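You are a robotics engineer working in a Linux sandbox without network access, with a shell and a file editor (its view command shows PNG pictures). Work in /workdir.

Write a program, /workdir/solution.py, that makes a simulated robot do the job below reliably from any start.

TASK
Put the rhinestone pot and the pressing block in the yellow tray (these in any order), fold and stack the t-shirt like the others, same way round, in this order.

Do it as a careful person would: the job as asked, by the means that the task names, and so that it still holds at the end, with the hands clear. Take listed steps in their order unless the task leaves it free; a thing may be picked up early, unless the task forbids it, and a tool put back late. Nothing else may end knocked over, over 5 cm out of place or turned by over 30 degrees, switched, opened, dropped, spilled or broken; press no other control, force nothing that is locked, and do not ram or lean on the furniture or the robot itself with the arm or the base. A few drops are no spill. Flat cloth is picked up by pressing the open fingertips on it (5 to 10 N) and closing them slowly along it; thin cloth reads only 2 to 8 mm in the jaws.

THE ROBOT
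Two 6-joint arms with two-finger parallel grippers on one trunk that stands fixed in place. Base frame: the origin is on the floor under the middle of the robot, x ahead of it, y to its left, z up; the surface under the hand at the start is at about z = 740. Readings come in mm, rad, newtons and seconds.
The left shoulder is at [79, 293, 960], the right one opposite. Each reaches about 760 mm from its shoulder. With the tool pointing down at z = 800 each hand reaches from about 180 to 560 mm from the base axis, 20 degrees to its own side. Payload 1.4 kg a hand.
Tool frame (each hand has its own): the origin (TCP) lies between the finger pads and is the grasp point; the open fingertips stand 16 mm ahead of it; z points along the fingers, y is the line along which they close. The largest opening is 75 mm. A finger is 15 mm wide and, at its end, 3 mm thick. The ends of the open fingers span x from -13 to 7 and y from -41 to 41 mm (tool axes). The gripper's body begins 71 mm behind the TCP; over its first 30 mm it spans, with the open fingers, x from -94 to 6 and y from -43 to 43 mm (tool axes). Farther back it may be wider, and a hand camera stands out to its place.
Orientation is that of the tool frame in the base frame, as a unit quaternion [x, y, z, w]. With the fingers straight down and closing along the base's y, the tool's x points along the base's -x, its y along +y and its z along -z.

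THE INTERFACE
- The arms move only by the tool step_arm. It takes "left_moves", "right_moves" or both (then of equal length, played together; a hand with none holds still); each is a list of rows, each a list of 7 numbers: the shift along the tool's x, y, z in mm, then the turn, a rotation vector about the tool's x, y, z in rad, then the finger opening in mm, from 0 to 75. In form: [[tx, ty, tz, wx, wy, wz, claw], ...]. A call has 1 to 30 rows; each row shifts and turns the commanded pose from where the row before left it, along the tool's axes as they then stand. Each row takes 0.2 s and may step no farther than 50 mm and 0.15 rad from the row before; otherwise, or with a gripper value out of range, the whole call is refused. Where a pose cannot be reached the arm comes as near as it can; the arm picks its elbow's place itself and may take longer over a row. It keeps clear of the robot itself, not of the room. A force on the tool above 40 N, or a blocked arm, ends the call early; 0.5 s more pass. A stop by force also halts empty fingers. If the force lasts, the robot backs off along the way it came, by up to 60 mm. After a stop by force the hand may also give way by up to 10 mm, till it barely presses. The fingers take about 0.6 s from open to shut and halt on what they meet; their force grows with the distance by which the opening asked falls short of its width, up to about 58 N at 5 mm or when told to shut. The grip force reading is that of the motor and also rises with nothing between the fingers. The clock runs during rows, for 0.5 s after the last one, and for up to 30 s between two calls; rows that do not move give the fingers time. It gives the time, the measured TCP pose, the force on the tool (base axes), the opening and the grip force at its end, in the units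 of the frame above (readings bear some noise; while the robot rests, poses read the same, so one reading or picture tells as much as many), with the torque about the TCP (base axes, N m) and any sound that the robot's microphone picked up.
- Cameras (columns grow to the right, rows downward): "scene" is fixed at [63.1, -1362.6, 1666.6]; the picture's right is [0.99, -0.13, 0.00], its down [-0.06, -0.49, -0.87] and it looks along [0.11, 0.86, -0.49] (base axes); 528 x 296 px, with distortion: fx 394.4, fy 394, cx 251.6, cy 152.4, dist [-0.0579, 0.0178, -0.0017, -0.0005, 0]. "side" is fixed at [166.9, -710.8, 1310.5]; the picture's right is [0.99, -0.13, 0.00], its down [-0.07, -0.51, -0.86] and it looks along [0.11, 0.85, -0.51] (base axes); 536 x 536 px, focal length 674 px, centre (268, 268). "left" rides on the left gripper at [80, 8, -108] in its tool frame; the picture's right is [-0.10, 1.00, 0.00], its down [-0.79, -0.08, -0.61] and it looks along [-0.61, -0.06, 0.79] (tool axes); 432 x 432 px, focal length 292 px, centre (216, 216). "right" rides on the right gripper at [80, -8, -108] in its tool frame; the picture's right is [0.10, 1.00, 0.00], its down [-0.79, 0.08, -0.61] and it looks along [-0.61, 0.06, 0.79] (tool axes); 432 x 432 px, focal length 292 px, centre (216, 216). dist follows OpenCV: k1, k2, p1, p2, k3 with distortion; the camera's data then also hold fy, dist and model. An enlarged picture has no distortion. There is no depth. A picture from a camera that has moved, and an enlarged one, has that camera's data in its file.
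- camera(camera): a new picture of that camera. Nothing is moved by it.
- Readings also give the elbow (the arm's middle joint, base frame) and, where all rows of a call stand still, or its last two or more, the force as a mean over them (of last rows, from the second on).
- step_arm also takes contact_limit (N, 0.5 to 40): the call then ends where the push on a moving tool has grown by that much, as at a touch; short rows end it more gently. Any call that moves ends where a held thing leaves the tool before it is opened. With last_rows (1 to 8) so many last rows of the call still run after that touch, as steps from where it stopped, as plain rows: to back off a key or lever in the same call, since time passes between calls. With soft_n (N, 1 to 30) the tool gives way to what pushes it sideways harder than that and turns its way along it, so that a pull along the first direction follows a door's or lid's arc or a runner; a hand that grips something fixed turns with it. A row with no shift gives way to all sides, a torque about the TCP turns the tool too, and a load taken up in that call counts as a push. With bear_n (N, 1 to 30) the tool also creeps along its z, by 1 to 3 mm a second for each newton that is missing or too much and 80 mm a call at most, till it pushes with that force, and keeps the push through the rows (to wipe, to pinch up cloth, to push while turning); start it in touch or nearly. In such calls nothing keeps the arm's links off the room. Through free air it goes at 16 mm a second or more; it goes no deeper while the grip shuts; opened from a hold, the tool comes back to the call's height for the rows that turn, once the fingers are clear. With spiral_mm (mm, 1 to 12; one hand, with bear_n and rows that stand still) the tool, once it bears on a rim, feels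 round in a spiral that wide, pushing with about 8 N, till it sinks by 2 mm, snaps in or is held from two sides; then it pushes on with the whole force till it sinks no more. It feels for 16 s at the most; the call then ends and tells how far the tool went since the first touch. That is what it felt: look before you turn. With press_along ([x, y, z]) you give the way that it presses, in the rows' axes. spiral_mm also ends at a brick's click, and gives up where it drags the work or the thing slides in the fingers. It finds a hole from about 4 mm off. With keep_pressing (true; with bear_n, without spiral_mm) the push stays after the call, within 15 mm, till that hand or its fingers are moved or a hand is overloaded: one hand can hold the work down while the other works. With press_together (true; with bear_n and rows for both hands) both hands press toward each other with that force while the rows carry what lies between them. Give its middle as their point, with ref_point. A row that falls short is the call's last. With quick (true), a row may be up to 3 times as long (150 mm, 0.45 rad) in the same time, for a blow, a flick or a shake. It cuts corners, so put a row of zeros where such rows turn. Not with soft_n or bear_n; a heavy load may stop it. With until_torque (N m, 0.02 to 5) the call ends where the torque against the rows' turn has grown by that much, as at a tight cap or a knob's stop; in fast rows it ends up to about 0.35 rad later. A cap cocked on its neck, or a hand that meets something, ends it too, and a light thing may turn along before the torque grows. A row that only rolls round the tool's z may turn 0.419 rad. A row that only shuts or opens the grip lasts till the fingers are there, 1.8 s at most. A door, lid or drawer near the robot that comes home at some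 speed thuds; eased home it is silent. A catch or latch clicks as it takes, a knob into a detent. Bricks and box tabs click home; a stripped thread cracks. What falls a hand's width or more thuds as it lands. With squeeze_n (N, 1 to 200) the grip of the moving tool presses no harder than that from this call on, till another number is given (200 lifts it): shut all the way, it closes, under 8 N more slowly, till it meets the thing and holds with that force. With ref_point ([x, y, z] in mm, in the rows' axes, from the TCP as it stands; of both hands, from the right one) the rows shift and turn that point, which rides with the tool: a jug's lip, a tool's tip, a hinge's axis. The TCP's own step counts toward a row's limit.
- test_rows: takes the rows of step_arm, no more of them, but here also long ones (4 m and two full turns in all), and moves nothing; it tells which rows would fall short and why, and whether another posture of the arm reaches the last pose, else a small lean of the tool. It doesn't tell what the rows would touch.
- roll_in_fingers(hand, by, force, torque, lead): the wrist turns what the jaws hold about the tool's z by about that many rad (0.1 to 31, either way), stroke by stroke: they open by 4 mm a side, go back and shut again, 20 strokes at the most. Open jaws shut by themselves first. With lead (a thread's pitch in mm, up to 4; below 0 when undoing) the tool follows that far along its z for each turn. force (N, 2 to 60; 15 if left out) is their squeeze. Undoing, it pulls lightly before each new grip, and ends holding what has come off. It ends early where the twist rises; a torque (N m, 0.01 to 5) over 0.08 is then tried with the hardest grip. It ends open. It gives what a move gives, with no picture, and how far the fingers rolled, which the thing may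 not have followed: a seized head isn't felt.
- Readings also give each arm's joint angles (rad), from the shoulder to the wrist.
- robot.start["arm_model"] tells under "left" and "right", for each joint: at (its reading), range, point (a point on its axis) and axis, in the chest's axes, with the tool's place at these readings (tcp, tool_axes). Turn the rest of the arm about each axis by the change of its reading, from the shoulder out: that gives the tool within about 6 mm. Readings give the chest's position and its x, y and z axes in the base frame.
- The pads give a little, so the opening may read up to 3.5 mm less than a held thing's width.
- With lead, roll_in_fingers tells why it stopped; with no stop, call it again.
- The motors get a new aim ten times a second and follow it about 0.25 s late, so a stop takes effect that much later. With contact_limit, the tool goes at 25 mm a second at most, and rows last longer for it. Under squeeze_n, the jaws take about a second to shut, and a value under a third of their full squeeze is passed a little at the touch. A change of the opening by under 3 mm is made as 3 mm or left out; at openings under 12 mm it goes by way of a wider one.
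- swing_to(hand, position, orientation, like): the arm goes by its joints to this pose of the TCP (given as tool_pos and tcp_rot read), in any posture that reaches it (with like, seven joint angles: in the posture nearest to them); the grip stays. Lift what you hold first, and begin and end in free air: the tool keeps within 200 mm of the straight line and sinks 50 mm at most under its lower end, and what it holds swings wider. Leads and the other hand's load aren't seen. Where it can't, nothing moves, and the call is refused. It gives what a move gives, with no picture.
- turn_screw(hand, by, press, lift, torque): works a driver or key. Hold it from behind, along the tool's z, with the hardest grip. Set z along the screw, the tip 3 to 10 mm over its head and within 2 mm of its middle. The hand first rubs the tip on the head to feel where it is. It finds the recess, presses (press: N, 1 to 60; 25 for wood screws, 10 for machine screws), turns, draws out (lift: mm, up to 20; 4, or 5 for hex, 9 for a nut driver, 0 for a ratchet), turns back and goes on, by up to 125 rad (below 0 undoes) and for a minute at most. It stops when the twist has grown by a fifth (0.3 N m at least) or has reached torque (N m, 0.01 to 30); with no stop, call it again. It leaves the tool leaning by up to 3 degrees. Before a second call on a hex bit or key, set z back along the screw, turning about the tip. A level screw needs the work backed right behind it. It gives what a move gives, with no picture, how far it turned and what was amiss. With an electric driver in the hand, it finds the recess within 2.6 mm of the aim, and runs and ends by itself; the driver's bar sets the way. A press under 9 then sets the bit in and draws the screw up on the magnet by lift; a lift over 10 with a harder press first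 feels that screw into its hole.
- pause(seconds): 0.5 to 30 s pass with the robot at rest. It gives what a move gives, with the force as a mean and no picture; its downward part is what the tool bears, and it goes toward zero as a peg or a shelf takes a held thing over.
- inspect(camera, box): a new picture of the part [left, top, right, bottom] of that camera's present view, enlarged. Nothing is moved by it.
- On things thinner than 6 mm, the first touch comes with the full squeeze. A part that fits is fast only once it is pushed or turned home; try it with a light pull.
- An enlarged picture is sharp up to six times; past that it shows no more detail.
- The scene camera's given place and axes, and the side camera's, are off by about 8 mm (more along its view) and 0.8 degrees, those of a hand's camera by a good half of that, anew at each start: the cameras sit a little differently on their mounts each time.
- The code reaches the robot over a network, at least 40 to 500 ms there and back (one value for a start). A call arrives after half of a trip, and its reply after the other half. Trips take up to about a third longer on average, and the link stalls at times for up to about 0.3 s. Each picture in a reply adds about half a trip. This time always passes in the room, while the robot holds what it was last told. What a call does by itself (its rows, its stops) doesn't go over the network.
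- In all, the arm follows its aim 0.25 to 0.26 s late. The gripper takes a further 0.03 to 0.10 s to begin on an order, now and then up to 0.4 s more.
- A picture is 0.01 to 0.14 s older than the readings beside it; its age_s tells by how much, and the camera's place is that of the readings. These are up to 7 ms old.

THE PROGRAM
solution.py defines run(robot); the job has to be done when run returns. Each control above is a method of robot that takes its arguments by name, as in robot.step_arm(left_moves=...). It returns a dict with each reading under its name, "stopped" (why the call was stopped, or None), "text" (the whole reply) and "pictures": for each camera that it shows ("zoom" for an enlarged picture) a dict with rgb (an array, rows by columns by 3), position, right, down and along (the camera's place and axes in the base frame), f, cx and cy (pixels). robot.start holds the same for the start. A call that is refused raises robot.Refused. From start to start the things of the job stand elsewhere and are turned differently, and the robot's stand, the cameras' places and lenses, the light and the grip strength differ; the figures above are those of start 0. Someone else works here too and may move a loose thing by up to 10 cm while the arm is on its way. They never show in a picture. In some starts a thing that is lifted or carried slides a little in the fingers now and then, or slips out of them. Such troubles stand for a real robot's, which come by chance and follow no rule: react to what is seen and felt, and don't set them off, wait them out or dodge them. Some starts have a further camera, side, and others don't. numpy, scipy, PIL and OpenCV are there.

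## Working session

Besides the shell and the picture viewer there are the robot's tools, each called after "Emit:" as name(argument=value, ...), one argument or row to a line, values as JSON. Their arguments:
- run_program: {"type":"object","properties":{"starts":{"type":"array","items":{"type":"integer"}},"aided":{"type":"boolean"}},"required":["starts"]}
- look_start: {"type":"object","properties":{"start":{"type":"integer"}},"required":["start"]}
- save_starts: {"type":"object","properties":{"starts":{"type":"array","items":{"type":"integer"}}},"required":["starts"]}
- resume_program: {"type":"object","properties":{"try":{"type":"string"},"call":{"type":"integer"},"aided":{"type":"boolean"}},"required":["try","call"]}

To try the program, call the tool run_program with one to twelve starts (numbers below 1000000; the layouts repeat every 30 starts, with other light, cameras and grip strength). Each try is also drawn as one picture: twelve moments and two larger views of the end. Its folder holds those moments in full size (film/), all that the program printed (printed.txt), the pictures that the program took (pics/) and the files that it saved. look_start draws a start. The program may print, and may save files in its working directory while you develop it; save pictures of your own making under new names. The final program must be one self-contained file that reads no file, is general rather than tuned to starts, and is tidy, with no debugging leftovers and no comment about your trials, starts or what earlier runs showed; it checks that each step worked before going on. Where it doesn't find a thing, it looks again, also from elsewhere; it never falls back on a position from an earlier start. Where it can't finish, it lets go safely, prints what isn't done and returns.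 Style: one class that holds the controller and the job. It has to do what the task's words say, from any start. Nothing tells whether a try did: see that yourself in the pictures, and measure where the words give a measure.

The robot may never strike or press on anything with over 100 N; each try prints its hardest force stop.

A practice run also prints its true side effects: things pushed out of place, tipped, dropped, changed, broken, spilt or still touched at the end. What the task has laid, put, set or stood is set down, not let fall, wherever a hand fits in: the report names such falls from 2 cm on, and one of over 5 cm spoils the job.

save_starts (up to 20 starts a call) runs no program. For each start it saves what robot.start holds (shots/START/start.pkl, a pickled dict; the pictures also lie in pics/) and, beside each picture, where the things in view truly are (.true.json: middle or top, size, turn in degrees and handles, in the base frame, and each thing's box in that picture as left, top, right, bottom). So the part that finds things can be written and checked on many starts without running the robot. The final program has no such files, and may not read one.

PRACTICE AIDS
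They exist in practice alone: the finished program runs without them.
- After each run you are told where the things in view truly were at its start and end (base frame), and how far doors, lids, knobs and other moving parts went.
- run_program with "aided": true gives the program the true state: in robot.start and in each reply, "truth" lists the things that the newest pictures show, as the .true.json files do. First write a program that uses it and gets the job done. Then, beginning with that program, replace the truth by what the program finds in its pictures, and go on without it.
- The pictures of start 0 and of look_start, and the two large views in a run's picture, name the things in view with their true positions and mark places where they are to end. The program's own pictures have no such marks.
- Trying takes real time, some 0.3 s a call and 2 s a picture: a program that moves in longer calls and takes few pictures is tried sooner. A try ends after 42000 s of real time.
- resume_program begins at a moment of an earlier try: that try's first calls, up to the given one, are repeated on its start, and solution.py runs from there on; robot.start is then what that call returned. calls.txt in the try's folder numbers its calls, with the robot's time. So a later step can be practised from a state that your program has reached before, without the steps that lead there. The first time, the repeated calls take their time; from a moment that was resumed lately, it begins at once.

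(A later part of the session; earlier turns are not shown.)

Emit:
run_program(
  starts=[161,162,163,164,165,166,167,168,169,170,175,178],
  aided=true,
)

```text
start 161: the program ran to its end; ended at 467 s after 230 calls; force stops 0; side effects: none; picture: runs/028_start161/film.png
truly, at the start (base frame, mm): rhinestone pot middle [362.0, 352.0, 756.0], turned 91.0 degrees; yellow tray top [522.0, 317.0, 744.0], turned -93.0 degrees; pressing block middle [364.0, 262.0, 753.0], turned -109.0 degrees; teal t-shirt middle [543.0, -70.0, 742.0], its own corners (two of the hem, then the upper outer ends) [[312.0, -237.0, 742.0], [312.0, 96.0, 742.0], [658.0, 182.0, 743.0], [658.0, -322.0, 743.0]], the middle of its top edge [746.0, -70.0, 742.0], 100% lying open; yellow tray middle [522.0, 317.0, 752.0], turned -93.0 degrees
truly, at the end (base frame, mm): rhinestone pot middle [573.0, 318.0, 760.0], turned 89.0 degrees; yellow tray top [522.0, 317.0, 744.0], turned -93.0 degrees; pressing block middle [492.0, 322.0, 757.0], turned 176.0 degrees; teal t-shirt middle [477.0, -438.0, 796.0], its own corners (two of the hem, then the upper outer ends) [[547.0, -389.0, 791.0], [565.0, -473.0, 790.0], [536.0, -385.0, 804.0], [534.0, -464.0, 793.0]], the middle of its top edge [591.0, -435.0, 783.0], 27% lying open; folded teal t-shirt middle [479.0, -439.0, 771.0], turned -84.0 degrees; folded teal t-shirt middle [492.0, -434.0, 750.0], turned -85.0 degrees; yellow tray middle [522.0, 317.0, 752.0], turned -93.0 degrees

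start 162: the program ran to its end; ended at 527 s after 223 calls; force stops 0; side effects: none; picture: runs/028_start162/film.png
truly, at the start (base frame, mm): rhinestone pot middle [432.0, 197.0, 756.0], turned 164.0 degrees; yellow tray top [587.0, 168.0, 744.0], turned -90.0 degrees; pressing block middle [398.0, 93.0, 753.0], turned 53.0 degrees; teal t-shirt middle [543.0, -170.0, 742.0], its own corners (two of the hem, then the upper outer ends) [[312.0, -337.0, 742.0], [312.0, -4.0, 742.0], [658.0, 82.0, 743.0], [658.0, -422.0, 743.0]], the middle of its top edge [746.0, -170.0, 742.0], 100% lying open; yellow tray middle [587.0, 168.0, 752.0], turned -90.0 degrees
truly, at the end (base frame, mm): rhinestone pot middle [637.0, 165.0, 760.0], turned 164.0 degrees; yellow tray top [587.0, 168.0, 744.0], turned -90.0 degrees; pressing block middle [556.0, 159.0, 757.0], turned -1.0 degrees; teal t-shirt middle [461.0, -503.0, 794.0], its own corners (two of the hem, then the upper outer ends) [[535.0, -450.0, 791.0], [536.0, -533.0, 794.0], [531.0, -481.0, 790.0], [483.0, -540.0, 790.0]], the middle of its top edge [577.0, -548.0, 777.0], 28% lying open; folded teal t-shirt middle [463.0, -510.0, 771.0], turned -96.0 degrees; folded teal t-shirt middle [472.0, -513.0, 750.0], turned -96.0 degrees; yellow tray middle [587.0, 168.0, 752.0], turned -90.0 degrees

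start 163: the program ran to its end; ended at 453 s after 218 calls; force stops 0; side effects: none; picture: runs/028_start163/film.png
truly, at the start (base frame, mm): rhinestone pot middle [338.0, 358.0, 756.0], turned -160.0 degrees; yellow tray top [537.0, 268.0, 744.0], turned -90.0 degrees; pressing block middle [410.0, 357.0, 753.0], turned 80.0 degrees; teal t-shirt middle [493.0, -70.0, 742.0], its own corners (two of the hem, then the upper outer ends) [[262.0, -237.0, 742.0], [262.0, 96.0, 742.0], [608.0, 182.0, 743.0], [608.0, -322.0, 743.0]], the middle of its top edge [696.0, -70.0, 742.0], 100% lying open; yellow tray middle [537.0, 268.0, 752.0], turned -90.0 degrees
truly, at the end (base frame, mm): rhinestone pot middle [587.0, 272.0, 760.0], turned -157.0 degrees; yellow tray top [537.0, 268.0, 744.0], turned -90.0 degrees; pressing block middle [499.0, 270.0, 757.0], turned 0.0 degrees; teal t-shirt middle [501.0, -445.0, 794.0], its own corners (two of the hem, then the upper outer ends) [[599.0, -401.0, 789.0], [575.0, -492.0, 796.0], [580.0, -424.0, 799.0], [541.0, -506.0, 794.0]], the middle of its top edge [612.0, -468.0, 782.0], 27% lying open; folded teal t-shirt middle [501.0, -445.0, 771.0], turned -101.0 degrees; folded teal t-shirt middle [511.0, -453.0, 750.0], turned -102.0 degrees; yellow tray middle [537.0, 268.0, 752.0], turned -90.0 degrees

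start 164: the program ran to its end; ended at 519 s after 234 calls; force stops 0; side effects: none; picture: runs/028_start164/film.png
truly, at the start (base frame, mm): rhinestone pot middle [304.0, 172.0, 756.0], turned -69.0 degrees; yellow tray top [537.0, 218.0, 744.0], turned -90.0 degrees; pressing block middle [410.0, 109.0, 753.0], turned -154.0 degrees; teal t-shirt middle [493.0, -120.0, 742.0], its own corners (two of the hem, then the upper outer ends) [[262.0, -287.0, 742.0], [262.0, 46.0, 742.0], [608.0, 132.0, 743.0], [608.0, -372.0, 743.0]], the middle of its top edge [696.0, -120.0, 742.0], 100% lying open; yellow tray middle [537.0, 218.0, 752.0], turned -90.0 degrees
truly, at the end (base frame, mm): rhinestone pot middle [579.0, 219.0, 760.0], turned -40.0 degrees; yellow tray top [537.0, 218.0, 744.0], turned -90.0 degrees; pressing block middle [505.0, 219.0, 757.0], turned 178.0 degrees; teal t-shirt middle [432.0, -503.0, 795.0], its own corners (two of the hem, then the upper outer ends) [[505.0, -399.0, 785.0], [501.0, -541.0, 783.0], [483.0, -462.0, 793.0], [498.0, -546.0, 794.0]], the middle of its top edge [556.0, -492.0, 782.0], 30% lying open; folded teal t-shirt middle [440.0, -507.0, 771.0], turned -86.0 degrees; folded teal t-shirt middle [453.0, -501.0, 750.0], turned -86.0 degrees; yellow tray middle [537.0, 218.0, 752.0], turned -90.0 degrees

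start 165: the program ran to its end; ended at 456 s after 229 calls; force stops 0; side effects: none; picture: runs/028_start165/film.png
truly, at the start (base frame, mm): rhinestone pot middle [402.0, 287.0, 756.0], turned 21.0 degrees; yellow tray top [587.0, 218.0, 744.0], turned -90.0 degrees; pressing block middle [359.0, 146.0, 753.0], turned 17.0 degrees; teal t-shirt middle [543.0, -120.0, 742.0], its own corners (two of the hem, then the upper outer ends) [[312.0, -287.0, 742.0], [312.0, 46.0, 742.0], [658.0, 132.0, 743.0], [658.0, -372.0, 743.0]], the middle of its top edge [746.0, -120.0, 742.0], 100% lying open; yellow tray middle [587.0, 218.0, 752.0], turned -90.0 degrees
truly, at the end (base frame, mm): rhinestone pot middle [633.0, 222.0, 760.0], turned 20.0 degrees; yellow tray top [587.0, 218.0, 744.0], turned -90.0 degrees; pressing block middle [561.0, 219.0, 757.0], turned 1.0 degrees; teal t-shirt middle [493.0, -502.0, 796.0], its own corners (two of the hem, then the upper outer ends) [[569.0, -473.0, 794.0], [589.0, -572.0, 787.0], [570.0, -478.0, 799.0], [532.0, -558.0, 799.0]], the middle of its top edge [598.0, -517.0, 783.0], 27% lying open; folded teal t-shirt middle [500.0, -495.0, 771.0], turned -93.0 degrees; folded teal t-shirt middle [511.0, -498.0, 750.0], turned -93.0 degrees; yellow tray middle [587.0, 218.0, 752.0], turned -90.0 degrees

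start 166: the program ran to its end; ended at 154 s after 74 calls; force stops 0; side effects: rhinestone pot was let fall 3 cm into its place; picture: runs/028_start166/film.png
truly, at the start (base frame, mm): rhinestone pot middle [349.0, 362.0, 756.0], turned 116.0 degrees; yellow tray top [587.0, 268.0, 744.0], turned -90.0 degrees; pressing block middle [416.0, 182.0, 753.0], turned -94.0 degrees; teal t-shirt middle [543.0, -70.0, 742.0], its own corners (two of the hem, then the upper outer ends) [[312.0, -237.0, 742.0], [312.0, 96.0, 742.0], [658.0, 182.0, 743.0], [658.0, -322.0, 743.0]], the middle of its top edge [746.0, -70.0, 742.0], 100% lying open; yellow tray middle [587.0, 268.0, 752.0], turned -90.0 degrees
truly, at the end (base frame, mm): rhinestone pot middle [553.0, 294.0, 765.0], turned 1.0 degrees; yellow tray top [587.0, 268.0, 744.0], turned -90.0 degrees; pressing block middle [416.0, 182.0, 753.0], turned -94.0 degrees; teal t-shirt middle [543.0, -70.0, 742.0], its own corners (two of the hem, then the upper outer ends) [[312.0, -237.0, 742.0], [312.0, 96.0, 742.0], [658.0, 182.0, 743.0], [658.0, -322.0, 743.0]], the middle of its top edge [746.0, -70.0, 742.0], 100% lying open; folded teal t-shirt middle [519.0, -469.0, 771.0], turned -96.0 degrees; folded teal t-shirt middle [528.0, -484.0, 750.0], turned -99.0 degrees; yellow tray middle [587.0, 268.0, 752.0], turned -90.0 degrees
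Not done: putting the pot and the block in the tray; folding and stacking the t-shirt (the pot was not found).

start 167: the program ran to its end; ended at 462 s after 233 calls; force stops 0; side effects: none; picture: runs/028_start167/film.png
truly, at the start (base frame, mm): rhinestone pot middle [428.0, 280.0, 756.0], turned -94.0 degrees; yellow tray top [587.0, 268.0, 744.0], turned -90.0 degrees; pressing block middle [364.0, 197.0, 753.0], turned 127.0 degrees; teal t-shirt middle [543.0, -70.0, 742.0], its own corners (two of the hem, then the upper outer ends) [[312.0, -237.0, 742.0], [312.0, 96.0, 742.0], [658.0, 182.0, 743.0], [658.0, -322.0, 743.0]], the middle of its top edge [746.0, -70.0, 742.0], 100% lying open; yellow tray middle [587.0, 268.0, 752.0], turned -90.0 degrees; folded teal t-shirt middle [441.0, -447.0, 771.0], turned -89.0 degrees; folded teal t-shirt middle [452.0, -454.0, 750.0], turned -91.0 degrees
truly, at the end (base frame, mm): rhinestone pot middle [632.0, 272.0, 760.0], turned -94.0 degrees; yellow tray top [587.0, 268.0, 744.0], turned -90.0 degrees; pressing block middle [562.0, 268.0, 757.0], turned 179.0 degrees; teal t-shirt middle [433.0, -446.0, 797.0], its own corners (two of the hem, then the upper outer ends) [[514.0, -371.0, 797.0], [518.0, -496.0, 791.0], [487.0, -399.0, 797.0], [468.0, -505.0, 801.0]], the middle of its top edge [549.0, -446.0, 783.0], 27% lying open; folded teal t-shirt middle [446.0, -447.0, 771.0], turned -90.0 degrees; folded teal t-shirt middle [458.0, -447.0, 750.0], turned -90.0 degrees; yellow tray middle [587.0, 268.0, 752.0], turned -90.0 degrees

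start 168: the program ran to its end; ended at 479 s after 214 calls; force stops 0; side effects: none; picture: runs/028_start168/film.png
truly, at the start (base frame, mm): rhinestone pot middle [348.0, 248.0, 756.0], turned 24.0 degrees; yellow tray top [535.0, 196.0, 744.0], turned -119.0 degrees; pressing block middle [374.0, 100.0, 753.0], turned -93.0 degrees; teal t-shirt middle [543.0, -170.0, 742.0], its own corners (two of the hem, then the upper outer ends) [[312.0, -337.0, 742.0], [312.0, -4.0, 742.0], [658.0, 82.0, 743.0], [658.0, -422.0, 743.0]], the middle of its top edge [746.0, -170.0, 742.0], 100% lying open; yellow tray middle [535.0, 196.0, 752.0], turned -119.0 degrees
truly, at the end (base frame, mm): rhinestone pot middle [579.0, 180.0, 760.0], turned 27.0 degrees; yellow tray top [535.0, 196.0, 744.0], turned -119.0 degrees; pressing block middle [510.0, 211.0, 757.0], turned -29.0 degrees; teal t-shirt middle [438.0, -553.0, 793.0], its own corners (two of the hem, then the upper outer ends) [[531.0, -470.0, 786.0], [519.0, -608.0, 786.0], [514.0, -538.0, 790.0], [510.0, -593.0, 789.0]], the middle of its top edge [551.0, -570.0, 783.0], 30% lying open; folded teal t-shirt middle [449.0, -555.0, 771.0], turned -94.0 degrees; folded teal t-shirt middle [459.0, -553.0, 750.0], turned -92.0 degrees; yellow tray middle [535.0, 196.0, 752.0], turned -119.0 degrees

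start 169: the program ran to its end; ended at 544 s after 240 calls; force stops 1, the hardest at 40 N; side effects: none; picture: runs/028_start169/film.png
truly, at the start (base frame, mm): rhinestone pot middle [405.0, 402.0, 756.0], turned -50.0 degrees; yellow tray top [487.0, 268.0, 744.0], turned -90.0 degrees; pressing block middle [323.0, 227.0, 753.0], turned -8.0 degrees; teal t-shirt middle [443.0, -70.0, 742.0], its own corners (two of the hem, then the upper outer ends) [[212.0, -237.0, 742.0], [212.0, 96.0, 742.0], [558.0, 182.0, 743.0], [558.0, -322.0, 743.0]], the middle of its top edge [646.0, -70.0, 742.0], 100% lying open; yellow tray middle [487.0, 268.0, 752.0], turned -90.0 degrees
truly, at the end (base frame, mm): rhinestone pot middle [533.0, 275.0, 760.0], turned -47.0 degrees; yellow tray top [487.0, 268.0, 744.0], turned -90.0 degrees; pressing block middle [460.0, 266.0, 757.0], turned 1.0 degrees; teal t-shirt middle [470.0, -460.0, 794.0], its own corners (two of the hem, then the upper outer ends) [[555.0, -417.0, 788.0], [576.0, -479.0, 786.0], [496.0, -382.0, 802.0], [534.0, -511.0, 798.0]], the middle of its top edge [584.0, -440.0, 783.0], 26% lying open; folded teal t-shirt middle [490.0, -458.0, 771.0], turned -81.0 degrees; yellow tray middle [487.0, 268.0, 752.0], turned -90.0 degrees; folded teal t-shirt middle [502.0, -452.0, 750.0], turned -81.0 degrees

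start 170: the program ran to its end; ended at 644 s after 290 calls; force stops 0; side effects: none; picture: runs/028_start170/film.png
truly, at the start (base frame, mm): rhinestone pot middle [283.0, 136.0, 756.0], turned 86.0 degrees; yellow tray top [487.0, 168.0, 744.0], turned -90.0 degrees; pressing block middle [257.0, 46.0, 753.0], turned -79.0 degrees; teal t-shirt middle [443.0, -170.0, 742.0], its own corners (two of the hem, then the upper outer ends) [[212.0, -337.0, 742.0], [212.0, -4.0, 742.0], [558.0, 82.0, 743.0], [558.0, -422.0, 743.0]], the middle of its top edge [646.0, -170.0, 742.0], 100% lying open; yellow tray middle [487.0, 168.0, 752.0], turned -90.0 degrees
truly, at the end (base frame, mm): rhinestone pot middle [533.0, 171.0, 760.0], turned 26.0 degrees; yellow tray top [487.0, 168.0, 744.0], turned -90.0 degrees; pressing block middle [460.0, 168.0, 757.0], turned 1.0 degrees; teal t-shirt middle [395.0, -546.0, 789.0], its own corners (two of the hem, then the upper outer ends) [[426.0, -436.0, 742.0], [489.0, -616.0, 783.0], [451.0, -502.0, 786.0], [459.0, -435.0, 743.0]], the middle of its top edge [507.0, -575.0, 756.0], 32% lying open; folded teal t-shirt middle [379.0, -556.0, 771.0], turned -75.0 degrees; folded teal t-shirt middle [389.0, -545.0, 750.0], turned -77.0 degrees; yellow tray middle [487.0, 168.0, 752.0], turned -90.0 degrees
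Not done: folding and stacking the t-shirt (the t-shirt hangs over the edge of the pile).

start 175: the program ran to its end; ended at 485 s after 251 calls; force stops 0; side effects: none; picture: runs/028_start175/film.png
truly, at the start (base frame, mm): rhinestone pot middle [448.0, 155.0, 756.0], turned 12.0 degrees; yellow tray top [587.0, 168.0, 744.0], turned -90.0 degrees; pressing block middle [350.0, 262.0, 753.0], turned -175.0 degrees; teal t-shirt middle [543.0, -170.0, 742.0], its own corners (two of the hem, then the upper outer ends) [[312.0, -337.0, 742.0], [312.0, -4.0, 742.0], [658.0, 82.0, 743.0], [658.0, -422.0, 743.0]], the middle of its top edge [746.0, -170.0, 742.0], 100% lying open; yellow tray middle [587.0, 168.0, 752.0], turned -90.0 degrees
truly, at the end (base frame, mm): rhinestone pot middle [637.0, 169.0, 760.0], turned 9.0 degrees; yellow tray top [587.0, 168.0, 744.0], turned -90.0 degrees; pressing block middle [564.0, 168.0, 757.0], turned -179.0 degrees; teal t-shirt middle [455.0, -513.0, 794.0], its own corners (two of the hem, then the upper outer ends) [[547.0, -469.0, 795.0], [547.0, -548.0, 788.0], [538.0, -487.0, 801.0], [499.0, -564.0, 795.0]], the middle of its top edge [568.0, -513.0, 783.0], 27% lying open; folded teal t-shirt middle [460.0, -515.0, 771.0], turned -92.0 degrees; folded teal t-shirt middle [471.0, -518.0, 750.0], turned -93.0 degrees; yellow tray middle [587.0, 168.0, 752.0], turned -90.0 degrees

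start 178: the program ran to its end; ended at 424 s after 216 calls; force stops 0; side effects: none; picture: runs/028_start178/film.png
truly, at the start (base frame, mm): rhinestone pot middle [365.0, 118.0, 756.0], turned 109.0 degrees; yellow tray top [537.0, 168.0, 744.0], turned -90.0 degrees; pressing block middle [445.0, 55.0, 753.0], turned -81.0 degrees; teal t-shirt middle [493.0, -170.0, 742.0], its own corners (two of the hem, then the upper outer ends) [[262.0, -337.0, 742.0], [262.0, -4.0, 742.0], [608.0, 82.0, 743.0], [608.0, -422.0, 743.0]], the middle of its top edge [696.0, -170.0, 742.0], 100% lying open; yellow tray middle [537.0, 168.0, 752.0], turned -90.0 degrees
truly, at the end (base frame, mm): rhinestone pot middle [586.0, 168.0, 760.0], turned 109.0 degrees; yellow tray top [537.0, 168.0, 744.0], turned -90.0 degrees; pressing block middle [509.0, 166.0, 757.0], turned 0.0 degrees; teal t-shirt middle [403.0, -510.0, 794.0], its own corners (two of the hem, then the upper outer ends) [[496.0, -484.0, 800.0], [498.0, -562.0, 791.0], [453.0, -457.0, 796.0], [448.0, -564.0, 792.0]], the middle of its top edge [513.0, -517.0, 786.0], 27% lying open; folded teal t-shirt middle [423.0, -512.0, 771.0], turned -93.0 degrees; folded teal t-shirt middle [433.0, -515.0, 750.0], turned -92.0 degrees; yellow tray middle [537.0, 168.0, 752.0], turned -90.0 degrees
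```

```bash
cd /workdir && cut -c1-170 runs/028_start166/log.txt | tail -75; ls runs/028_start166
```

```text
   {'thin': False}
[2s c3.2] survey l p[298 200 983] err[-2  0 -2] ypr[-25  -1   0] F[ 0   0.1 -0.6] w74.9 g0.1
[2s c3.2] survey r p[ 301 -299  984] err[ 1  1 -1] ypr[15  0  0] F[1.3 0  1.2] w74.9 g0.0
   match shirt [284. -60.] 0.0 0.84
[6s c7.0] park r p[ 261 -448  944] err[ 1  2 -1] ypr[-1 -1  0] F[ 0.7 -0.6  0.8] w74.9 g0.0
[8s c10.2] peek l p[ 371   67 1015] err[-2  0  1] ypr[15 15  4] F[-1.6  1.6 -1.4] w74.9 g0.0
[12s c15.3] peek l p[424  97 927] err[-1  1  1] ypr[-75   0   0] F[-2.7  1.4 -1.2] w74.9 g0.0
[16s c19.7] peek l p[ 420  135 1018] err[-0 -0 -2] ypr[-35  20 -14] F[ 1.6 -1.1  1.4] w74.9 g0.1
[18s c22.7] peek l p[507 154 881] err[-3  1 -3] ypr[-20  15  -5] F[-1.8  0.8 -0.8] w74.9 g0.1
[21s c26.4] park l p[262 350 944] err[ 2  0 -1] ypr[0 0 0] F[1.2 0.7 1.3] w74.9 g0.1
[24s c30.0] peek r p[ 358 -182 1032] err[-0  1 -2] ypr[-15  15  -4] F[-1.4 -0.4 -1.6] w74.9 g0.0
[28s c35.2] peek r p[ 423 -215  925] err[-2  1 -1] ypr[75  0  0] F[-1.7 -0.6 -1.1] w74.9 g0.0
[32s c39.6] peek r p[ 483 -210 1003] err[-1  1 -1] ypr[35 13  9] F[-2.9 -0.3 -1.2] w74.9 g0.1
[35s c42.7] peek r p[ 540 -262  865] err[-2 -0 -3] ypr[20  7  3] F[-2.5 -0.2 -0.5] w74.9 g0.0
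   shirt [ 3.22146e+02 -7.42790e+01 -8.00000e-03] misfit 0.56
[39s c46.0] park r p[ 556 -266  902] err[ 8 -0  2] ypr[18 12  1] F[-1.5 -0.6  1.1] w74.9 g0.0
[42s c49.5] park r p[ 259 -450  947] err[-1  0  2] ypr[ 0 -1  0] F[0.1 0.9 0.5] w74.9 g0.2
[44s c52.2] peek l p[ 387  261 1017] err[ 1  1 -1] ypr[-3  8  0] F[-1.5  0.6 -1 ] w74.9 g0.1
   match tray [598. 266.] 0.0 0.94
[51s c57.4] peek l p[538 269 909] err[-3  1  1] ypr[-2  8  0] F[-3.1  0  -0.9] w74.9 g0.1
   match tray [596. 264.] 0.0 0.89
[58s c62.4] peek l p[ 386  262 1018] err[-1  1 -1] ypr[-3  8  0] F[1.4 0  0.9] w74.9 g0.0
   match pot [360. 360.] 30.0 0.41
[63s c65.9] peek l p[335 359 894] err[-0  1 -2] ypr[6 0 0] F[ 1.6  0  -0.4] w74.9 g0.0
   match pot [362. 360.] 30.0 0.77
[66s c69.4] peek l p[ 386  259 1018] err[-1 -2 -1] ypr[-3  8 -1] F[-1.4  0.6 -0.6] w74.9 g0.2
   match block [424. 180.] 85.0 0.84
[72s c73.2] peek l p[397 182 892] err[-2 -2 -4] ypr[-9  0  0] F[ 0.3 -0.1 -0 ] w74.9 g0.1
   match block [426. 176.] 85.0 0.87
   grip cost 0.3
[81s c79.5] move_to_tray l p[360 360 839] err[-2 -0 -1] ypr[ 0 30  0] F[1.1 0.1 0.3] w74.9 g0.0
   match pot [364. 360.] 30.0 0.68
[85s c82.9] move_to_tray l p[361 359 793] err[-3 -1 -1] ypr[ 0 30  0] F[-0.2  0.2  1.3] w68.9 g0.0
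   match pot [360. 358.] 20.0 0.61
[88s c86.1] settle l p[360 360 747] err[-4 -0 -2] ypr[ 0 29  0] F[0.2 0  0 ] w68.9 g0.0
[90s c87.8] settle l p[366 362 750] err[-1  1 -0] ypr[ 0 30  0] F[-0.8 -0.8  0.6] w68.9 g0.1
[93s c91.6] move_to_tray l p[367 360 750] err[-0  0 -0] ypr[ 0 30  0] F[-0.6 -0.2  0.4] w40.2 g15.2
[97s c94.2] move_to_tray l p[367 361 794] err[ 0  1 -1] ypr[ 0 30  0] F[-0.3 -0.1 -1.4] w40.2 g15.0
   TROUBLE ['stopped in row 13 (left hand): the held thing left the tool; the commanded pose is now the measured one']
[103s c100.3] move_to_tray l p[587 285 798] err[-55  21   3] ypr[ 0 30  0] F[ 0.6  0  -1.4] w0.0 g19.3
[104s c101.7] let_go l p[587 285 798] err[0 0 0] ypr[ 0 30  0] F[-0.4  0.2 -0.3] w70.0 g0.1
[106s c103.7] let_go l p[588 285 834] err[ 0  0 -9] ypr[ 0 30  0] F[-0.3  0.3 -0.7] w70.0 g0.1
[107s c105.5] let_go l p[590 285 898] err[ 2  0 -5] ypr[ 0 31  0] F[-0.4  0.3 -0.7] w70.0 g0.1
[109s c108.2] peek l p[ 413  270 1034] err[-2  0  1] ypr[-2 16 -1] F[1  0.1 0.8] w74.9 g0.1
   match tray [598. 262.] 0.0 0.83
[117s c112.7] peek l p[ 245  347 1020] err[-1 -2  1] ypr[5 8 1] F[ 0.6 -0.1  0.7] w74.9 g0.0
   match pot [542. 298.] 80.0 0.33
[122s c116.8] peek l p[483 298 906] err[-2 -0 -2] ypr[0 8 0] F[-2   0.2 -0.6] w74.9 g0.1
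   match pot [552. 294.] 80.0 0.35
[125s c120.1] peek l p[ 387  259 1019] err[-0 -1  1] ypr[-3  8  0] F[0.9 0  1 ] w74.9 g0.1
   match pot [550. 296.] 10.0 0.38
[130s c123.6] peek l p[491 298 908] err[-3  2 -1] ypr[0 8 0] F[-2.1  0.1 -1.1] w74.9 g0.2
   match pot [552. 296.] 80.0 0.33
[134s c127.6] peek l p[ 310  379 1020] err[ 1 -1  2] ypr[7 8 1] F[0.4 0.3 1 ] w74.9 g0.1
   match pot [546. 300.] 80.0 0.4
[138s c131.3] peek l p[489 299 911] err[ 0 -1  2] ypr[0 8 0] F[-2.1 -0.2 -0.7] w74.9 g0.1
   match pot [552. 296.] 80.0 0.36
[141s c135.3] peek l p[ 308  151 1019] err[-0  0  0] ypr[-13   8  -2] F[ 1  -0.5  1 ] w74.9 g0.0
   match pot [552. 294.] 40.0 0.28
[145s c139.3] peek l p[ 474  346 1033] err[-0  1 -0] ypr[ 3 16  1] F[-2.5  0.2 -1.8] w74.9 g0.1
   match pot [552. 296.] 80.0 0.38
[147s c142.6] peek l p[493 297 909] err[-3  1  1] ypr[0 8 0] F[ 0  -0.2  0.3] w74.9 g0.1
   match pot [552. 294.] 80.0 0.36
[151s c146.6] peek l p[ 382  123 1053] err[-0  1  2] ypr[-11  24  -5] F[ 1  -0.7  1.4] w74.9 g0.0
   match pot [550. 296.] 40.0 0.3
[155s c150.3] peek l p[491 296 909] err[-2 -0  0] ypr[0 8 0] F[-2.3  0.6 -0.8] w74.9 g0.1
   match pot [554. 294.] 10.0 0.31
[158s c154.0] park l p[259 348 946] err[-1 -2  1] ypr[0 0 0] F[ 0.8 -0.2  0 ] w74.9 g0.1
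calls.txt
film
film.png
log.txt
pics
printed.txt
s19_take.png
solution.py
v01_left.pkl
v02_right.pkl
v03_left.pkl
v04_left.pkl
v05_left.pkl
v06_left.pkl
v07_right.pkl
v08_right.pkl
v09_right.pkl
v10_right.pkl
v11_left.pkl
v12_left.pkl
v13_left.pkl
v14_left.pkl
v15_left.pkl
v16_left.pkl
v17_left.pkl
v18_left.pkl
v20_left.pkl
v21_left.pkl
v22_left.pkl
v23_left.pkl
v24_left.pkl
v25_left.pkl
v26_left.pkl
v27_left.pkl
v28_left.pkl
v29_left.pkl
v30_left.pkl
v31_left.pkl
```

```bash
cd /workdir && awk '/MARK stowed/{f=1} f' runs/028_start170/log.txt | grep -v ' park ' | grep -v ' peek ' | cut -c1-170 | grep -v '^\[.*\(turn_over\|rub\|unroll\)' | head -190
```

```text
   MARK stowed clock 139.2
   TRUTH [443.0, -170.0, 742.0] neck [646.0, -170.0, 742.0] top 748.0 open 1.0
   TRUTH pile [([373.0, -548.0], 21.0)]
[187s c157.7] pinch l p[536  65 807] err[ 1 -1  0] ypr[ 0 11 -1] F[-3.1  2.2 -0.2] w38.8 g0.2
[187s c157.7] pinch r p[261 -19 807] err[-1  1  0] ypr[ 0 -8  0] F[-0.3 -1.3 -0.2] w40.1 g0.0
[194s c159.4] pinch l p[538  62 756] err[ 2 -4  2] ypr[-1 10 -1] F[-0.5  0.4  0.4] w38.8 g0.1
[194s c159.4] pinch r p[260 -18 754] err[-2  1  0] ypr[ 0 -8  0] F[ 0.2 -0.2  1.1] w40.1 g0.0
[213s c161.2] pinch l p[536  64 741] err[-0 -2 -2] ypr[ 0 10  0] F[-0.1 -0.7  4.1] w38.8 g0.1
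[213s c161.2] pinch r p[262 -17 748] err[-0  2  5] ypr[ 0 -7  0] F[-0.1 -0.6  8.4] w40.1 g0.0
[450s c172.7] pinch l p[536  63 741] err[ 0 -4 -3] ypr[ 0 10  0] F[ 1.7 -1   7.9] w3.7 g9.2
[450s c172.7] pinch r p[259 -22 747] err[-3 -2  4] ypr[ 0 -8 -1] F[ 0.1 -1.3 10 ] w3.7 g10.8
[482s c174.1] pinch l p[536  63 752] err[-0 -3 -6] ypr[ 0 10  0] F[ 3.2 -1.2 -0.4] w3.7 g8.8
[482s c174.1] pinch r p[260 -21 753] err[-2 -1 -4] ypr[-1 -9 -1] F[ 0.3 -0.5 -0.1] w3.4 g10.1
   held {'right': array([ 52., 137.]), 'left': array([325., 220.])}
   TRUTH [442.0, -35.0, 744.0] neck [642.0, 16.0, 742.0] top 762.0 open 0.73
   left [69. 64.] [201.51, 4.48, 0.03]
[804s c218.7] pinch l p[ 268 -147  807] err[1 1 1] ypr[ 1 -6 -3] F[-1.2  2.3  0.2] w40.1 g0.0
[804s c218.7] pinch r p[ 532 -227  808] err[-1  2  3] ypr[2 4 1] F[-2.4 -0.5 -0.8] w40.1 g0.0
[809s c220.3] pinch r p[ 532 -229  755] err[-1 -0  2] ypr[1 3 0] F[-0.6 -0.8  0.9] w40.1 g0.0
[809s c220.3] pinch l p[ 267 -148  756] err[0 1 3] ypr[ 2 -6 -1] F[-1.1  3.8  0.5] w40.1 g0.0
[828s c222.1] pinch r p[ 533 -229  747] err[-0 -1  5] ypr[1 3 0] F[-0.1 -0.7  6.8] w39.8 g0.0
[828s c222.1] pinch l p[ 270 -151  747] err[ 4 -3  4] ypr[ 2 -5 -1] F[-0.8  1.1  6.2] w40.1 g0.2
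[969s c229.5] pinch r p[ 533 -226  747] err[-1  2  5] ypr[1 3 0] F[-2.1 -0.1  8.3] w2.4 g52.2
[969s c229.5] pinch l p[ 269 -148  747] err[3 1 4] ypr[ 2 -6  0] F[-1.4  2.8  6.2] w4.8 g8.5
[997s c230.8] pinch r p[ 531 -226  750] err[-3  3 -6] ypr[1 3 0] F[3.8 0.4 1.2] w2.4 g52.2
[997s c230.8] pinch l p[ 268 -147  751] err[ 1  2 -6] ypr[ 2 -6  0] F[ 1.7 -2.2  0.1] w4.8 g8.8
   held {'left': array([ 64., 138.]), 'right': array([325., 223.])}
   TRUTH [436.0, -8.0, 747.0] neck [635.0, 3.0, 742.0] top 767.0 open 0.46
   right [77. 85.] [199.58, -11.59, 0.03]
   strip [ 2.0732e+02 -6.7700e+00 -1.0000e-02] 427 [[82.0, 74.0], [-82.0, -74.0]]
   TRUTH [482.0, -11.0, 747.0] neck [681.0, 14.0, 742.0] top 766.0 open 0.46
   strip [ 2.513e+02 -2.725e+01  7.000e-02] 429 [[82.0, 74.0], [-81.0, -75.0]]
   MARK strip clock 288.0
[1331s c297.2] pinch l p[257  34 807] err[-3  6 -3] ypr[-85   2 -30] F[-0.1 -0.1  0.9] w41.1 g0.1
[1331s c297.2] pinch r p[265 -85 808] err[-2 -5 -3] ypr[93 -3 30] F[-0.5  0.8  0.1] w40.8 g0.0
[1340s c298.8] pinch l p[256  31 755] err[-4  3 -3] ypr[-86   2 -30] F[-0.2  0.2  0.5] w41.1 g0.0
[1340s c298.8] pinch r p[264 -84 756] err[-4 -4 -1] ypr[94 -3 30] F[-0.1  0.1  1.4] w40.8 g0.0
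[1366s c300.6] pinch l p[257  32 746] err[-3  4 -1] ypr[-87   2 -30] F[-1.9  1.7 10.3] w40.8 g0.0
[1366s c300.6] pinch r p[266 -81 750] err[-2 -1  3] ypr[95 -3 31] F[-1.2 -2.2 13 ] w40.5 g0.1
[1500s c307.1] pinch l p[262  28 746] err[ 2  0 -1] ypr[-87   3 -31] F[-0.5  1.5  9.3] w4.1 g52.3
[1500s c307.1] pinch r p[274 -77 750] err[6 3 3] ypr[95 -1 32] F[ 0.5 -1.1  9.7] w5.1 g9.9
[1526s c308.5] pinch l p[261  30 756] err[ 1  2 -5] ypr[-87   3 -31] F[-0.4  0.1 -1.7] w4.1 g51.9
[1526s c308.5] pinch r p[269 -80 760] err[ 1 -0 -2] ypr[95 -2 31] F[ 0.1  0.1 -1.2] w4.4 g6.7
[1554s c309.9] carry l p[295  29 815] err[ 7 -5  1] ypr[-86   4 -31] F[-0.3 -0.4 -1.1] w4.1 g52.1
[1554s c309.9] carry r p[301 -78 812] err[ 5  4 -2] ypr[94 -1 31] F[0.1 0.6 0.9] w4.4 g6.8
[1593s c312.1] carry l p[254  33 911] err[ 2  2 -3] ypr[-86   3 -30] F[-0.1 -0.3 -1 ] w4.1 g51.8
[1593s c312.1] carry r p[261 -86 912] err[ 1 -0 -2] ypr[94 -2 30] F[ 0.2 -0.3 -1 ] w4.4 g7.2
[1624s c314.0] carry l p[392  47 907] err[ 2  1 -2] ypr[-85   4 -30] F[-1   0.7 -1.2] w4.1 g51.8
[1624s c314.0] carry r p[402 -69 908] err[ 4  1 -1] ypr[94 -1 30] F[-1  -0.7 -0.5] w4.4 g6.8
[1652s c315.7] carry l p[491  54 848] err[ 1  1 -1] ypr[-86   3 -30] F[-2.7  0.8 -0.1] w4.1 g52.1
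[1652s c315.7] carry r p[500 -64 850] err[ 2 -0  1] ypr[94 -1 30] F[-2.1 -1  -0.5] w4.4 g6.7
[1696s c317.9] carry l p[553  57 769] err[1 0 3] ypr[-86   3 -30] F[-2.6  0.7  0 ] w4.1 g52.1
[1696s c317.9] carry r p[563 -56 772] err[3 4 6] ypr[94 -1 31] F[-3.1 -1.3 -0.1] w4.4 g7.0
   TRUTH [490.0, -6.0, 753.0] neck [602.0, 15.0, 742.0] top 777.0 open 0.23
   packet [399. -10.] 4.0 209 [[80.0, 78.0], [-82.0, -77.0]]
   MARK halved clock 341.9
   match pile [ 365. -555.] 25.0 0.63
   TRUTH [490.0, -6.0, 753.0] neck [602.0, 15.0, 742.0] top 777.0 open 0.23
   TRUTH pile [([373.0, -548.0], 21.0), ([386.0, -550.0], 18.0)]
   TRUTH [450.0, -12.0, 752.0] neck [335.0, -7.0, 742.0] top 776.0 open 0.23
   packet [556. -25.] 173.0 234 [[82.0, 78.0], [-85.0, -75.0]]
   shove [ 365. -556.] 22.0 [ 347. -251.] 9.0 -25
[2140s c376.8] shove r p[ 393 -691  874] err[ 2 -1  4] ypr[-68   8  -9] F[-2.3  1.8  0.1] w75.1 g0.1
[2141s c379.1] shove r p[ 396 -696  756] err[ 5 -6  9] ypr[-68   3  -6] F[-0.1  0.6  0.6] w75.1 g0.1
[2143s c380.7] shove r p[ 383 -667  754] err[ 4 -7  7] ypr[-68   0   0] F[-0.9  1.1  0.2] w75.1 g0.1
[2159s c390.7] shove r p[ 337 -360  744] err[-1 -3 -3] ypr[-82  -1   2] F[ 0.7 -1.4 -1.3] w75.1 g0.1
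[2162s c392.4] shove r p[ 347 -392  755] err[ 5 -3  1] ypr[-82   1   2] F[-1.6  0.7  1.3] w75.1 g0.1
[2163s c394.3] shove r p[ 348 -397  878] err[ 5 -2 -2] ypr[-81   0   2] F[ 0.7  0.5 -0.9] w75.1 g0.0
   match pile [ 330. -260.] 10.0 0.64
   TRUTH [450.0, -12.0, 752.0] neck [335.0, -7.0, 742.0] top 776.0 open 0.23
   TRUTH pile [([332.0, -257.0], 10.0), ([344.0, -250.0], 10.0)]
   MARK ready clock 398.7
   TRUTH [450.0, -12.0, 752.0] neck [335.0, -7.0, 742.0] top 776.0 open 0.23
   TRUTH pile [([332.0, -257.0], 10.0), ([344.0, -250.0], 10.0)]
   packet [559. -24.] 173.0 235 [[83.0, 78.0], [-86.0, -74.0]]
[2176s c409.8] pinch l p[552  40 810] err[-1  1 -0] ypr[-96  -2 -30] F[-3.9  1.1 -0.2] w59.2 g0.2
[2176s c409.8] pinch r p[535 -83 813] err[-2 -1  3] ypr[83  4 29] F[-2.8 -1.4 -0.2] w59.2 g0.0
[2191s c411.5] pinch l p[559  35 766] err[ 6 -3  9] ypr[-97  -2 -31] F[-1.4 -0.2  0.9] w59.2 g0.0
[2191s c411.5] pinch r p[536 -81 761] err[-1  2  4] ypr[83  4 30] F[-0.9 -0.3  2.1] w59.2 g0.2
[2242s c413.3] pinch l p[554  37 746] err[ 1 -2 -1] ypr[-97  -4 -30] F[ 1.6 -1.3  7.2] w58.8 g0.1
[2242s c413.3] pinch r p[535 -81 756] err[-2  2  9] ypr[83  3 30] F[ 0.7 -0.5  9.8] w59.2 g0.1
[2559s c424.6] pinch l p[548  39 741] err[-5  0 -6] ypr[-97  -5 -30] F[0.3 0.2 6.7] w2.4 g9.9
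[2559s c424.6] pinch r p[529 -76 755] err[-9  7  8] ypr[83  2 32] F[-1.6 -0.6 11.4] w4.8 g52.4
[2598s c426.2] pinch l p[550  39 753] err[-3 -0 -8] ypr[-97  -5 -30] F[ 0.9 -0.3 -0.3] w2.0 g8.7
[2598s c426.2] pinch r p[533 -76 762] err[-4  7  1] ypr[84  3 32] F[-1.4 -0.4  1 ] w4.8 g51.7
   THIN
   TRUTH [462.0, -14.0, 752.0] neck [345.0, -10.0, 742.0] top 774.0 open 0.24
   TRUTH pile [([332.0, -257.0], 10.0), ([344.0, -250.0], 10.0)]
   packet [569. -26.] 173.0 236 [[80.0, 80.0], [-80.0, -80.0]]
[2695s c454.2] pinch l p[561  34 810] err[-1  2 -0] ypr[-92   0 -33] F[-2.2  0.6 -0.7] w59.2 g0.0
[2695s c454.2] pinch r p[546 -80 811] err[-3  0  1] ypr[83  4 29] F[-2.3 -1   0.1] w59.2 g0.0
[2708s c455.9] pinch l p[564  31 762] err[ 1 -1  5] ypr[-93  -1 -33] F[-3.4  0.6  0.4] w59.2 g0.0
[2708s c455.9] pinch r p[546 -79 761] err[-3  2  4] ypr[83  3 30] F[-2.1 -0.4  1.7] w59.2 g0.1
[2750s c457.9] pinch l p[560  31 747] err[-3 -0 -0] ypr[-93  -2 -33] F[ 1.4  0.7 10.4] w59.2 g0.1
[2750s c457.9] pinch r p[544 -80 755] err[-4  1  8] ypr[83  3 30] F[ 0.6 -1.5  9.9] w59.2 g0.1
[2906s c464.4] pinch l p[555  33 744] err[-8  1 -3] ypr[-93  -4 -33] F[-0.5  0.4  7.4] w2.4 g8.8
[2906s c464.4] pinch r p[538 -75 755] err[-11   6   8] ypr[84  1 31] F[-1.5 -0.4 12.3] w5.4 g52.2
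[2946s c465.9] pinch l p[558  31 752] err[-5 -1 -9] ypr[-93  -3 -34] F[1.5 0  0.1] w2.4 g8.4
[2946s c465.9] pinch r p[543 -74 763] err[-6  7  2] ypr[84  2 32] F[-1.4  0.7  2 ] w5.1 g51.9
   THIN
   TRUTH [480.0, -18.0, 752.0] neck [360.0, -15.0, 742.0] top 773.0 open 0.24
   TRUTH pile [([332.0, -257.0], 10.0), ([344.0, -250.0], 10.0)]
   packet [588. -31.] 173.0 239 [[80.0, 80.0], [-79.0, -82.0]]
[3034s c493.8] pinch l p[576  31 811] err[-6  5 -0] ypr[-85   4 -38] F[-2.9  0.2  0 ] w59.2 g0.1
[3034s c493.8] pinch r p[569 -86 813] err[ 1 -1  3] ypr[82  5 29] F[-3.2 -0.6 -0.4] w59.2 g0.0
[3041s c495.6] pinch l p[581  26 761] err[-1 -0  2] ypr[-87   3 -38] F[-3.3  1.1 -0.2] w59.2 g0.0
[3041s c495.6] pinch r p[567 -81 762] err[-1  3  5] ypr[83  4 30] F[-0.5  0.5  1.3] w59.2 g0.2
[3068s c497.4] pinch l p[582  22 749] err[ 0 -4  0] ypr[-87   2 -39] F[ 2.1  0.9 10.9] w58.8 g0.1
[3068s c497.4] pinch r p[566 -82 756] err[-2  3  9] ypr[83  3 30] F[-0.1 -1.6 11 ] w59.2 g0.0
[3179s c503.9] pinch l p[574  24 747] err[-9 -2 -2] ypr[-87   0 -39] F[-3.3  1.2  7.8] w2.4 g8.2
[3179s c503.9] pinch r p[556 -78 756] err[-12   7   9] ypr[83  1 31] F[-1.4 -0.5 13.4] w5.1 g51.4
[3207s c505.5] pinch l p[579  22 760] err[-3 -4 -2] ypr[-87   2 -39] F[ 3.1 -0.8 -1.1] w2.4 g7.3
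[3207s c505.5] pinch r p[564 -78 765] err[-4  7  4] ypr[83  3 31] F[-2   0   0.5] w5.1 g52.3
   bites [42. 45.] [-51.  50.] skew 4.4
[3236s c507.3] carry l p[554  25 842] err[10 -6  2] ypr[-96   0 -33] F[ 2.3 -0.7  0.7] w2.4 g7.8
[3236s c507.3] carry r p[531 -76 837] err[ 1  2 -3] ypr[83  4 31] F[2  0.9 1 ] w5.1 g52.1
[3259s c509.0] carry l p[488  37 922] err[ 4 -1 -8] ypr[-97  -4 -30] F[ 0.9 -0.4  0.2] w2.4 g7.7
[3259s c509.0] carry r p[473 -69 925] err[ 2  2 -5] ypr[83  4 30] F[2.6 0.3 0.6] w5.1 g51.9
[3280s c510.8] carry l p[ 465   42 1035] err[ 0  1 -7] ypr[-94   3 -33] F[-1.1  0  -0.1] w2.4 g8.1
[3280s c510.8] carry r p[ 460  -65 1048] err[9 3 6] ypr[82  7 31] F[-2.1 -0.8 -0.7] w5.1 g51.8
   WHERE hands 182,271,253 158,167,265 neck 183,158,33 hem 156,336,63 141,170,66 slv 161,257,100 164,303,32
[3319s c514.7] carry l p[ 431 -154 1041] err[-2  3 -1] ypr[-75  17 -49] F[-1.6  1.2 -1.8] w2.4 g7.1
[3319s c514.7] carry r p[ 461 -260 1035] err[-1  2 -6] ypr[102   8  15] F[2.6 0.9 1.1] w5.1 g51.9
   WHERE hands 115,84,258 126,-25,253 neck 150,-19,28 hem 89,145,61 125,-51,58 slv 107,51,82 106,101,26
[3348s c517.2] carry l p[ 428 -156  950] err[  0   2 -11] ypr[-74  16 -48] F[ 1.8 -2.8  0.6] w2.4 g8.1
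[3348s c517.2] carry r p[ 456 -262  960] err[-1  2 -1] ypr[105  -4  15] F[0.5 0.9 0.9] w5.1 g52.1
   WHERE hands 112,82,167 121,-26,178 neck 154,-36,-40 hem 81,105,-33 118,-56,-10 slv 110,36,2 107,90,-37
[3376s c519.4] carry l p[ 365 -173  944] err[ -0   2 -10] ypr[-75  21 -48] F[ 2.2 -2.1 -0.3] w2.4 g7.4
[3376s c519.4] carry r p[ 394 -279  951] err[-1  1 -3] ypr[105   0  16] F[ 1.3  0.6 -0.2] w5.1 g52.4
   WHERE hands 47,76,162 56,-32,169 neck 141,-39,-39 hem 64,102,-37 107,-66,-4 slv 102,36,1 102,93,-41
[3396s c521.8] carry l p[ 304 -195  897] err[-0  3 -5] ypr[-75  29 -48] F[0.1 0.1 1 ] w2.4 g8.0
[3396s c521.8] carry r p[ 330 -302  900] err[-3  1 -2] ypr[105   9  19] F[0.7 1.2 0.6] w4.8 g51.6
   WHERE hands -16,66,115 -9,-43,117 neck 140,-46,-40 hem 71,95,-40 103,-73,-7 slv 100,37,0 102,93,-41
[3423s c524.5] carry l p[ 251 -216  841] err[2 1 3] ypr[-81  18 -38] F[-0.5  2  -0.7] w2.4 g8.0
[3423s c524.5] carry r p[ 276 -322  835] err[-0  2 -2] ypr[95 26 25] F[-0.1 -0.2  0.8] w4.8 g52.7
   WHERE hands -72,54,59 -66,-53,52 neck 122,-51,-31 hem 73,97,-40 95,-83,-1 slv 91,35,3 102,92,-41
[3454s c526.9] carry l p[ 235 -224  807] err[ 3 -2  5] ypr[-93   0 -40] F[0.1 0.8 0.6] w2.4 g7.7
[3454s c526.9] carry r p[ 263 -328  803] err[5 1 0] ypr[92 17 25] F[-1.4  0.6  1.2] w4.8 g51.8
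   WHERE hands -90,48,24 -80,-57,20 neck 120,-51,-26 hem 73,98,-40 89,-85,1 slv 84,33,4 100,97,-41
   match stack [ 320. -190.] 6.0 0.52
   match stack [ 320. -195.] 11.0 0.55
   TRUTH [347.0, -248.0, 789.0] neck [459.0, -283.0, 757.0] top 814.0 open 0.34
   TRUTH pile [([332.0, -257.0], 10.0), ([344.0, -250.0], 10.0)]
   pile at [ 302. -167.] 25.0 home [ 365. -556.] 22.0
   shove [ 302. -167.] 25.0 [ 349. -470.] -1.0 15
[3518s c551.0] shove r p[260 -41 870] err[ 1 -3 -0] ypr[114   1  -2] F[-0.3  0   1.2] w75.1 g0.0
[3520s c553.4] shove r p[258 -42 747] err[-0 -4  0] ypr[114   0  -2] F[-2.3 -0.3  4.3] w74.8 g0.1
[3521s c554.9] shove r p[273 -60 747] err[ 1  7 -0] ypr[116   1  -1] F[1.1 2.4 0.7] w75.1 g0.1
[3598s c564.8] shove r p[ 370 -364  747] err[4 1 0] ypr[89  0 -2] F[-1.5  0.6  0.5] w75.1 g0.1
[3615s c566.5] shove r p[ 369 -334  750] err[ 2 -1 -4] ypr[89  0 -2] F[ 0.1 -0.2 -1.8] w75.1 g0.1
[3617s c568.3] shove r p[ 378 -329  878] err[11 -1 -2] ypr[89  2 -2] F[ 1.3 -0.5  0.4] w75.1 g0.0
   match stack [ 360. -400.] -11.0 0.5
   match stack [ 360. -400.] -11.0 0.52
   TRUTH [368.0, -462.0, 789.0] neck [461.0, -534.0, 757.0] top 814.0 open 0.33
   TRUTH pile [([351.0, -465.0], -10.0), ([360.0, -473.0], -10.0)]
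   pile at [ 355. -374.] 4.0 home [ 365. -556.] 22.0
   shove [ 355. -374.] 4.0 [ 349. -470.] -1.0 14
[3626s c580.7] shove r p[ 360 -241  870] err[ 2 -3 -0] ypr[93  0 -2] F[-0.3 -1.2  0.7] w3.1 g0.1
[3627s c583.1] shove r p[ 361 -239  745] err[ 2 -1 -2] ypr[94  0 -3] F[0.2 1  1.1] w3.1 g0.1
[3628s c584.6] shove r p[ 363 -268  745] err[ 2  2 -2] ypr[94  0 -2] F[ 1.4  1.3 -1.6] w3.1 g0.2
[3648s c589.0] shove r p[ 373 -367  748] err[7 1 1] ypr[89  1 -2] F[-1   1.1  0.2] w2.0 g0.0
[3663s c590.7] shove r p[ 370 -336  750] err[ 4 -0 -4] ypr[89  0 -2] F[ 0.7 -0.1 -0.6] w2.0 g0.0
[3664s c592.4] shove r p[ 377 -332  878] err[10 -2 -2] ypr[88  1 -2] F[ 0.3 -1.5  0 ] w2.0 g0.1
   match stack [ 345. -475.] -16.0 0.51
   match stack [ 345. -475.] -16.0 0.52
   TRUTH [369.0, -467.0, 789.0] neck [459.0, -542.0, 757.0] top 814.0 open 0.33
   TRUTH pile [([351.0, -469.0], -12.0), ([361.0, -476.0], -12.0)]
   pile at [ 344. -475.] -13.0 home [ 365. -556.] 22.0
   shove [ 344. -475.] -13.0 [ 365. -556.] 22.0 -67
[3673s c604.6] shove r p[ 309 -329  868] err[-1 -0 -2] ypr[76 -2 -2] F[ 1.3 -0.7 -0.4] w1.7 g0.0
[3675s c607.0] shove r p[ 310 -329  746] err[ 1 -1 -1] ypr[77 -1 -2] F[ 0.3 -0.3  0.8] w1.7 g0.1
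[3678s c608.5] shove r p[ 302 -359  744] err[-1  1 -3] ypr[76 -1 -2] F[ 1.2 -0.1 -1.2] w1.7 g0.0
[3711s c612.0] shove r p[ 268 -484  746] err[ 4  0 -1] ypr[71 -1 -2] F[-0.4  1.4  1.3] w1.7 g0.2
[3723s c613.6] shove r p[ 250 -453  752] err[-2  1 -2] ypr[73 -2 -2] F[-0.1 -0.8 -0.3] w1.7 g0.1
[3725s c615.4] shove r p[ 258 -454  881] err[ 9 -6  1] ypr[74  1 -3] F[ 0.1 -0.9 -0.3] w1.7 g0.2
   match stack [ 355. -515.] 37.0 0.54
   TRUTH [387.0, -528.0, 789.0] neck [503.0, -522.0, 757.0] top 814.0 open 0.33
   TRUTH pile [([375.0, -542.0], 31.0), ([381.0, -537.0], 29.0)]
   pile at [ 368. -525.] 48.0 home [ 365. -556.] 22.0
   shove [ 368. -525.] 48.0 [ 365. -556.] 22.0 78
[3733s c627.2] shove r p[ 320 -377  867] err[ 0 -0 -3] ypr[95 -1 -2] F[ 0.7 -0.6 -0.8] w2.0 g0.2
[3734s c629.5] shove r p[ 318 -377  745] err[-2 -1 -2] ypr[96 -1 -2] F[-0.1  0.1  0.6] w2.0 g0.1
[3739s c631.1] shove r p[ 349 -399  748] err[ 5 -1  1] ypr[94  1 -2] F[-1   0.4 -0.3] w2.0 g0.0
[3755s c632.8] shove r p[ 404 -431  749] err[ 5 -1  2] ypr[92  0 -3] F[-1.1  0.4 -0.1] w2.0 g0.0
[3773s c634.5] shove r p[ 386 -403  749] err[-1 -2 -5] ypr[95 -1 -2] F[ 1.3  0.2 -0.7] w2.0 g0.1
[3774s c636.3] shove r p[ 395 -399  878] err[10 -4 -2] ypr[96  2 -3] F[ 0.4 -0.5 -0.2] w2.0 g0.1
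   match stack [ 365. -515.] 7.0 0.55
   TRUTH [395.0, -546.0, 789.0] neck [507.0, -575.0, 756.0] top 814.0 open 0.32
   TRUTH pile [([379.0, -556.0], 15.0), ([389.0, -545.0], 13.0)]
   pile at [ 375. -562.] 13.0 home [ 365. -556.] 22.0
```

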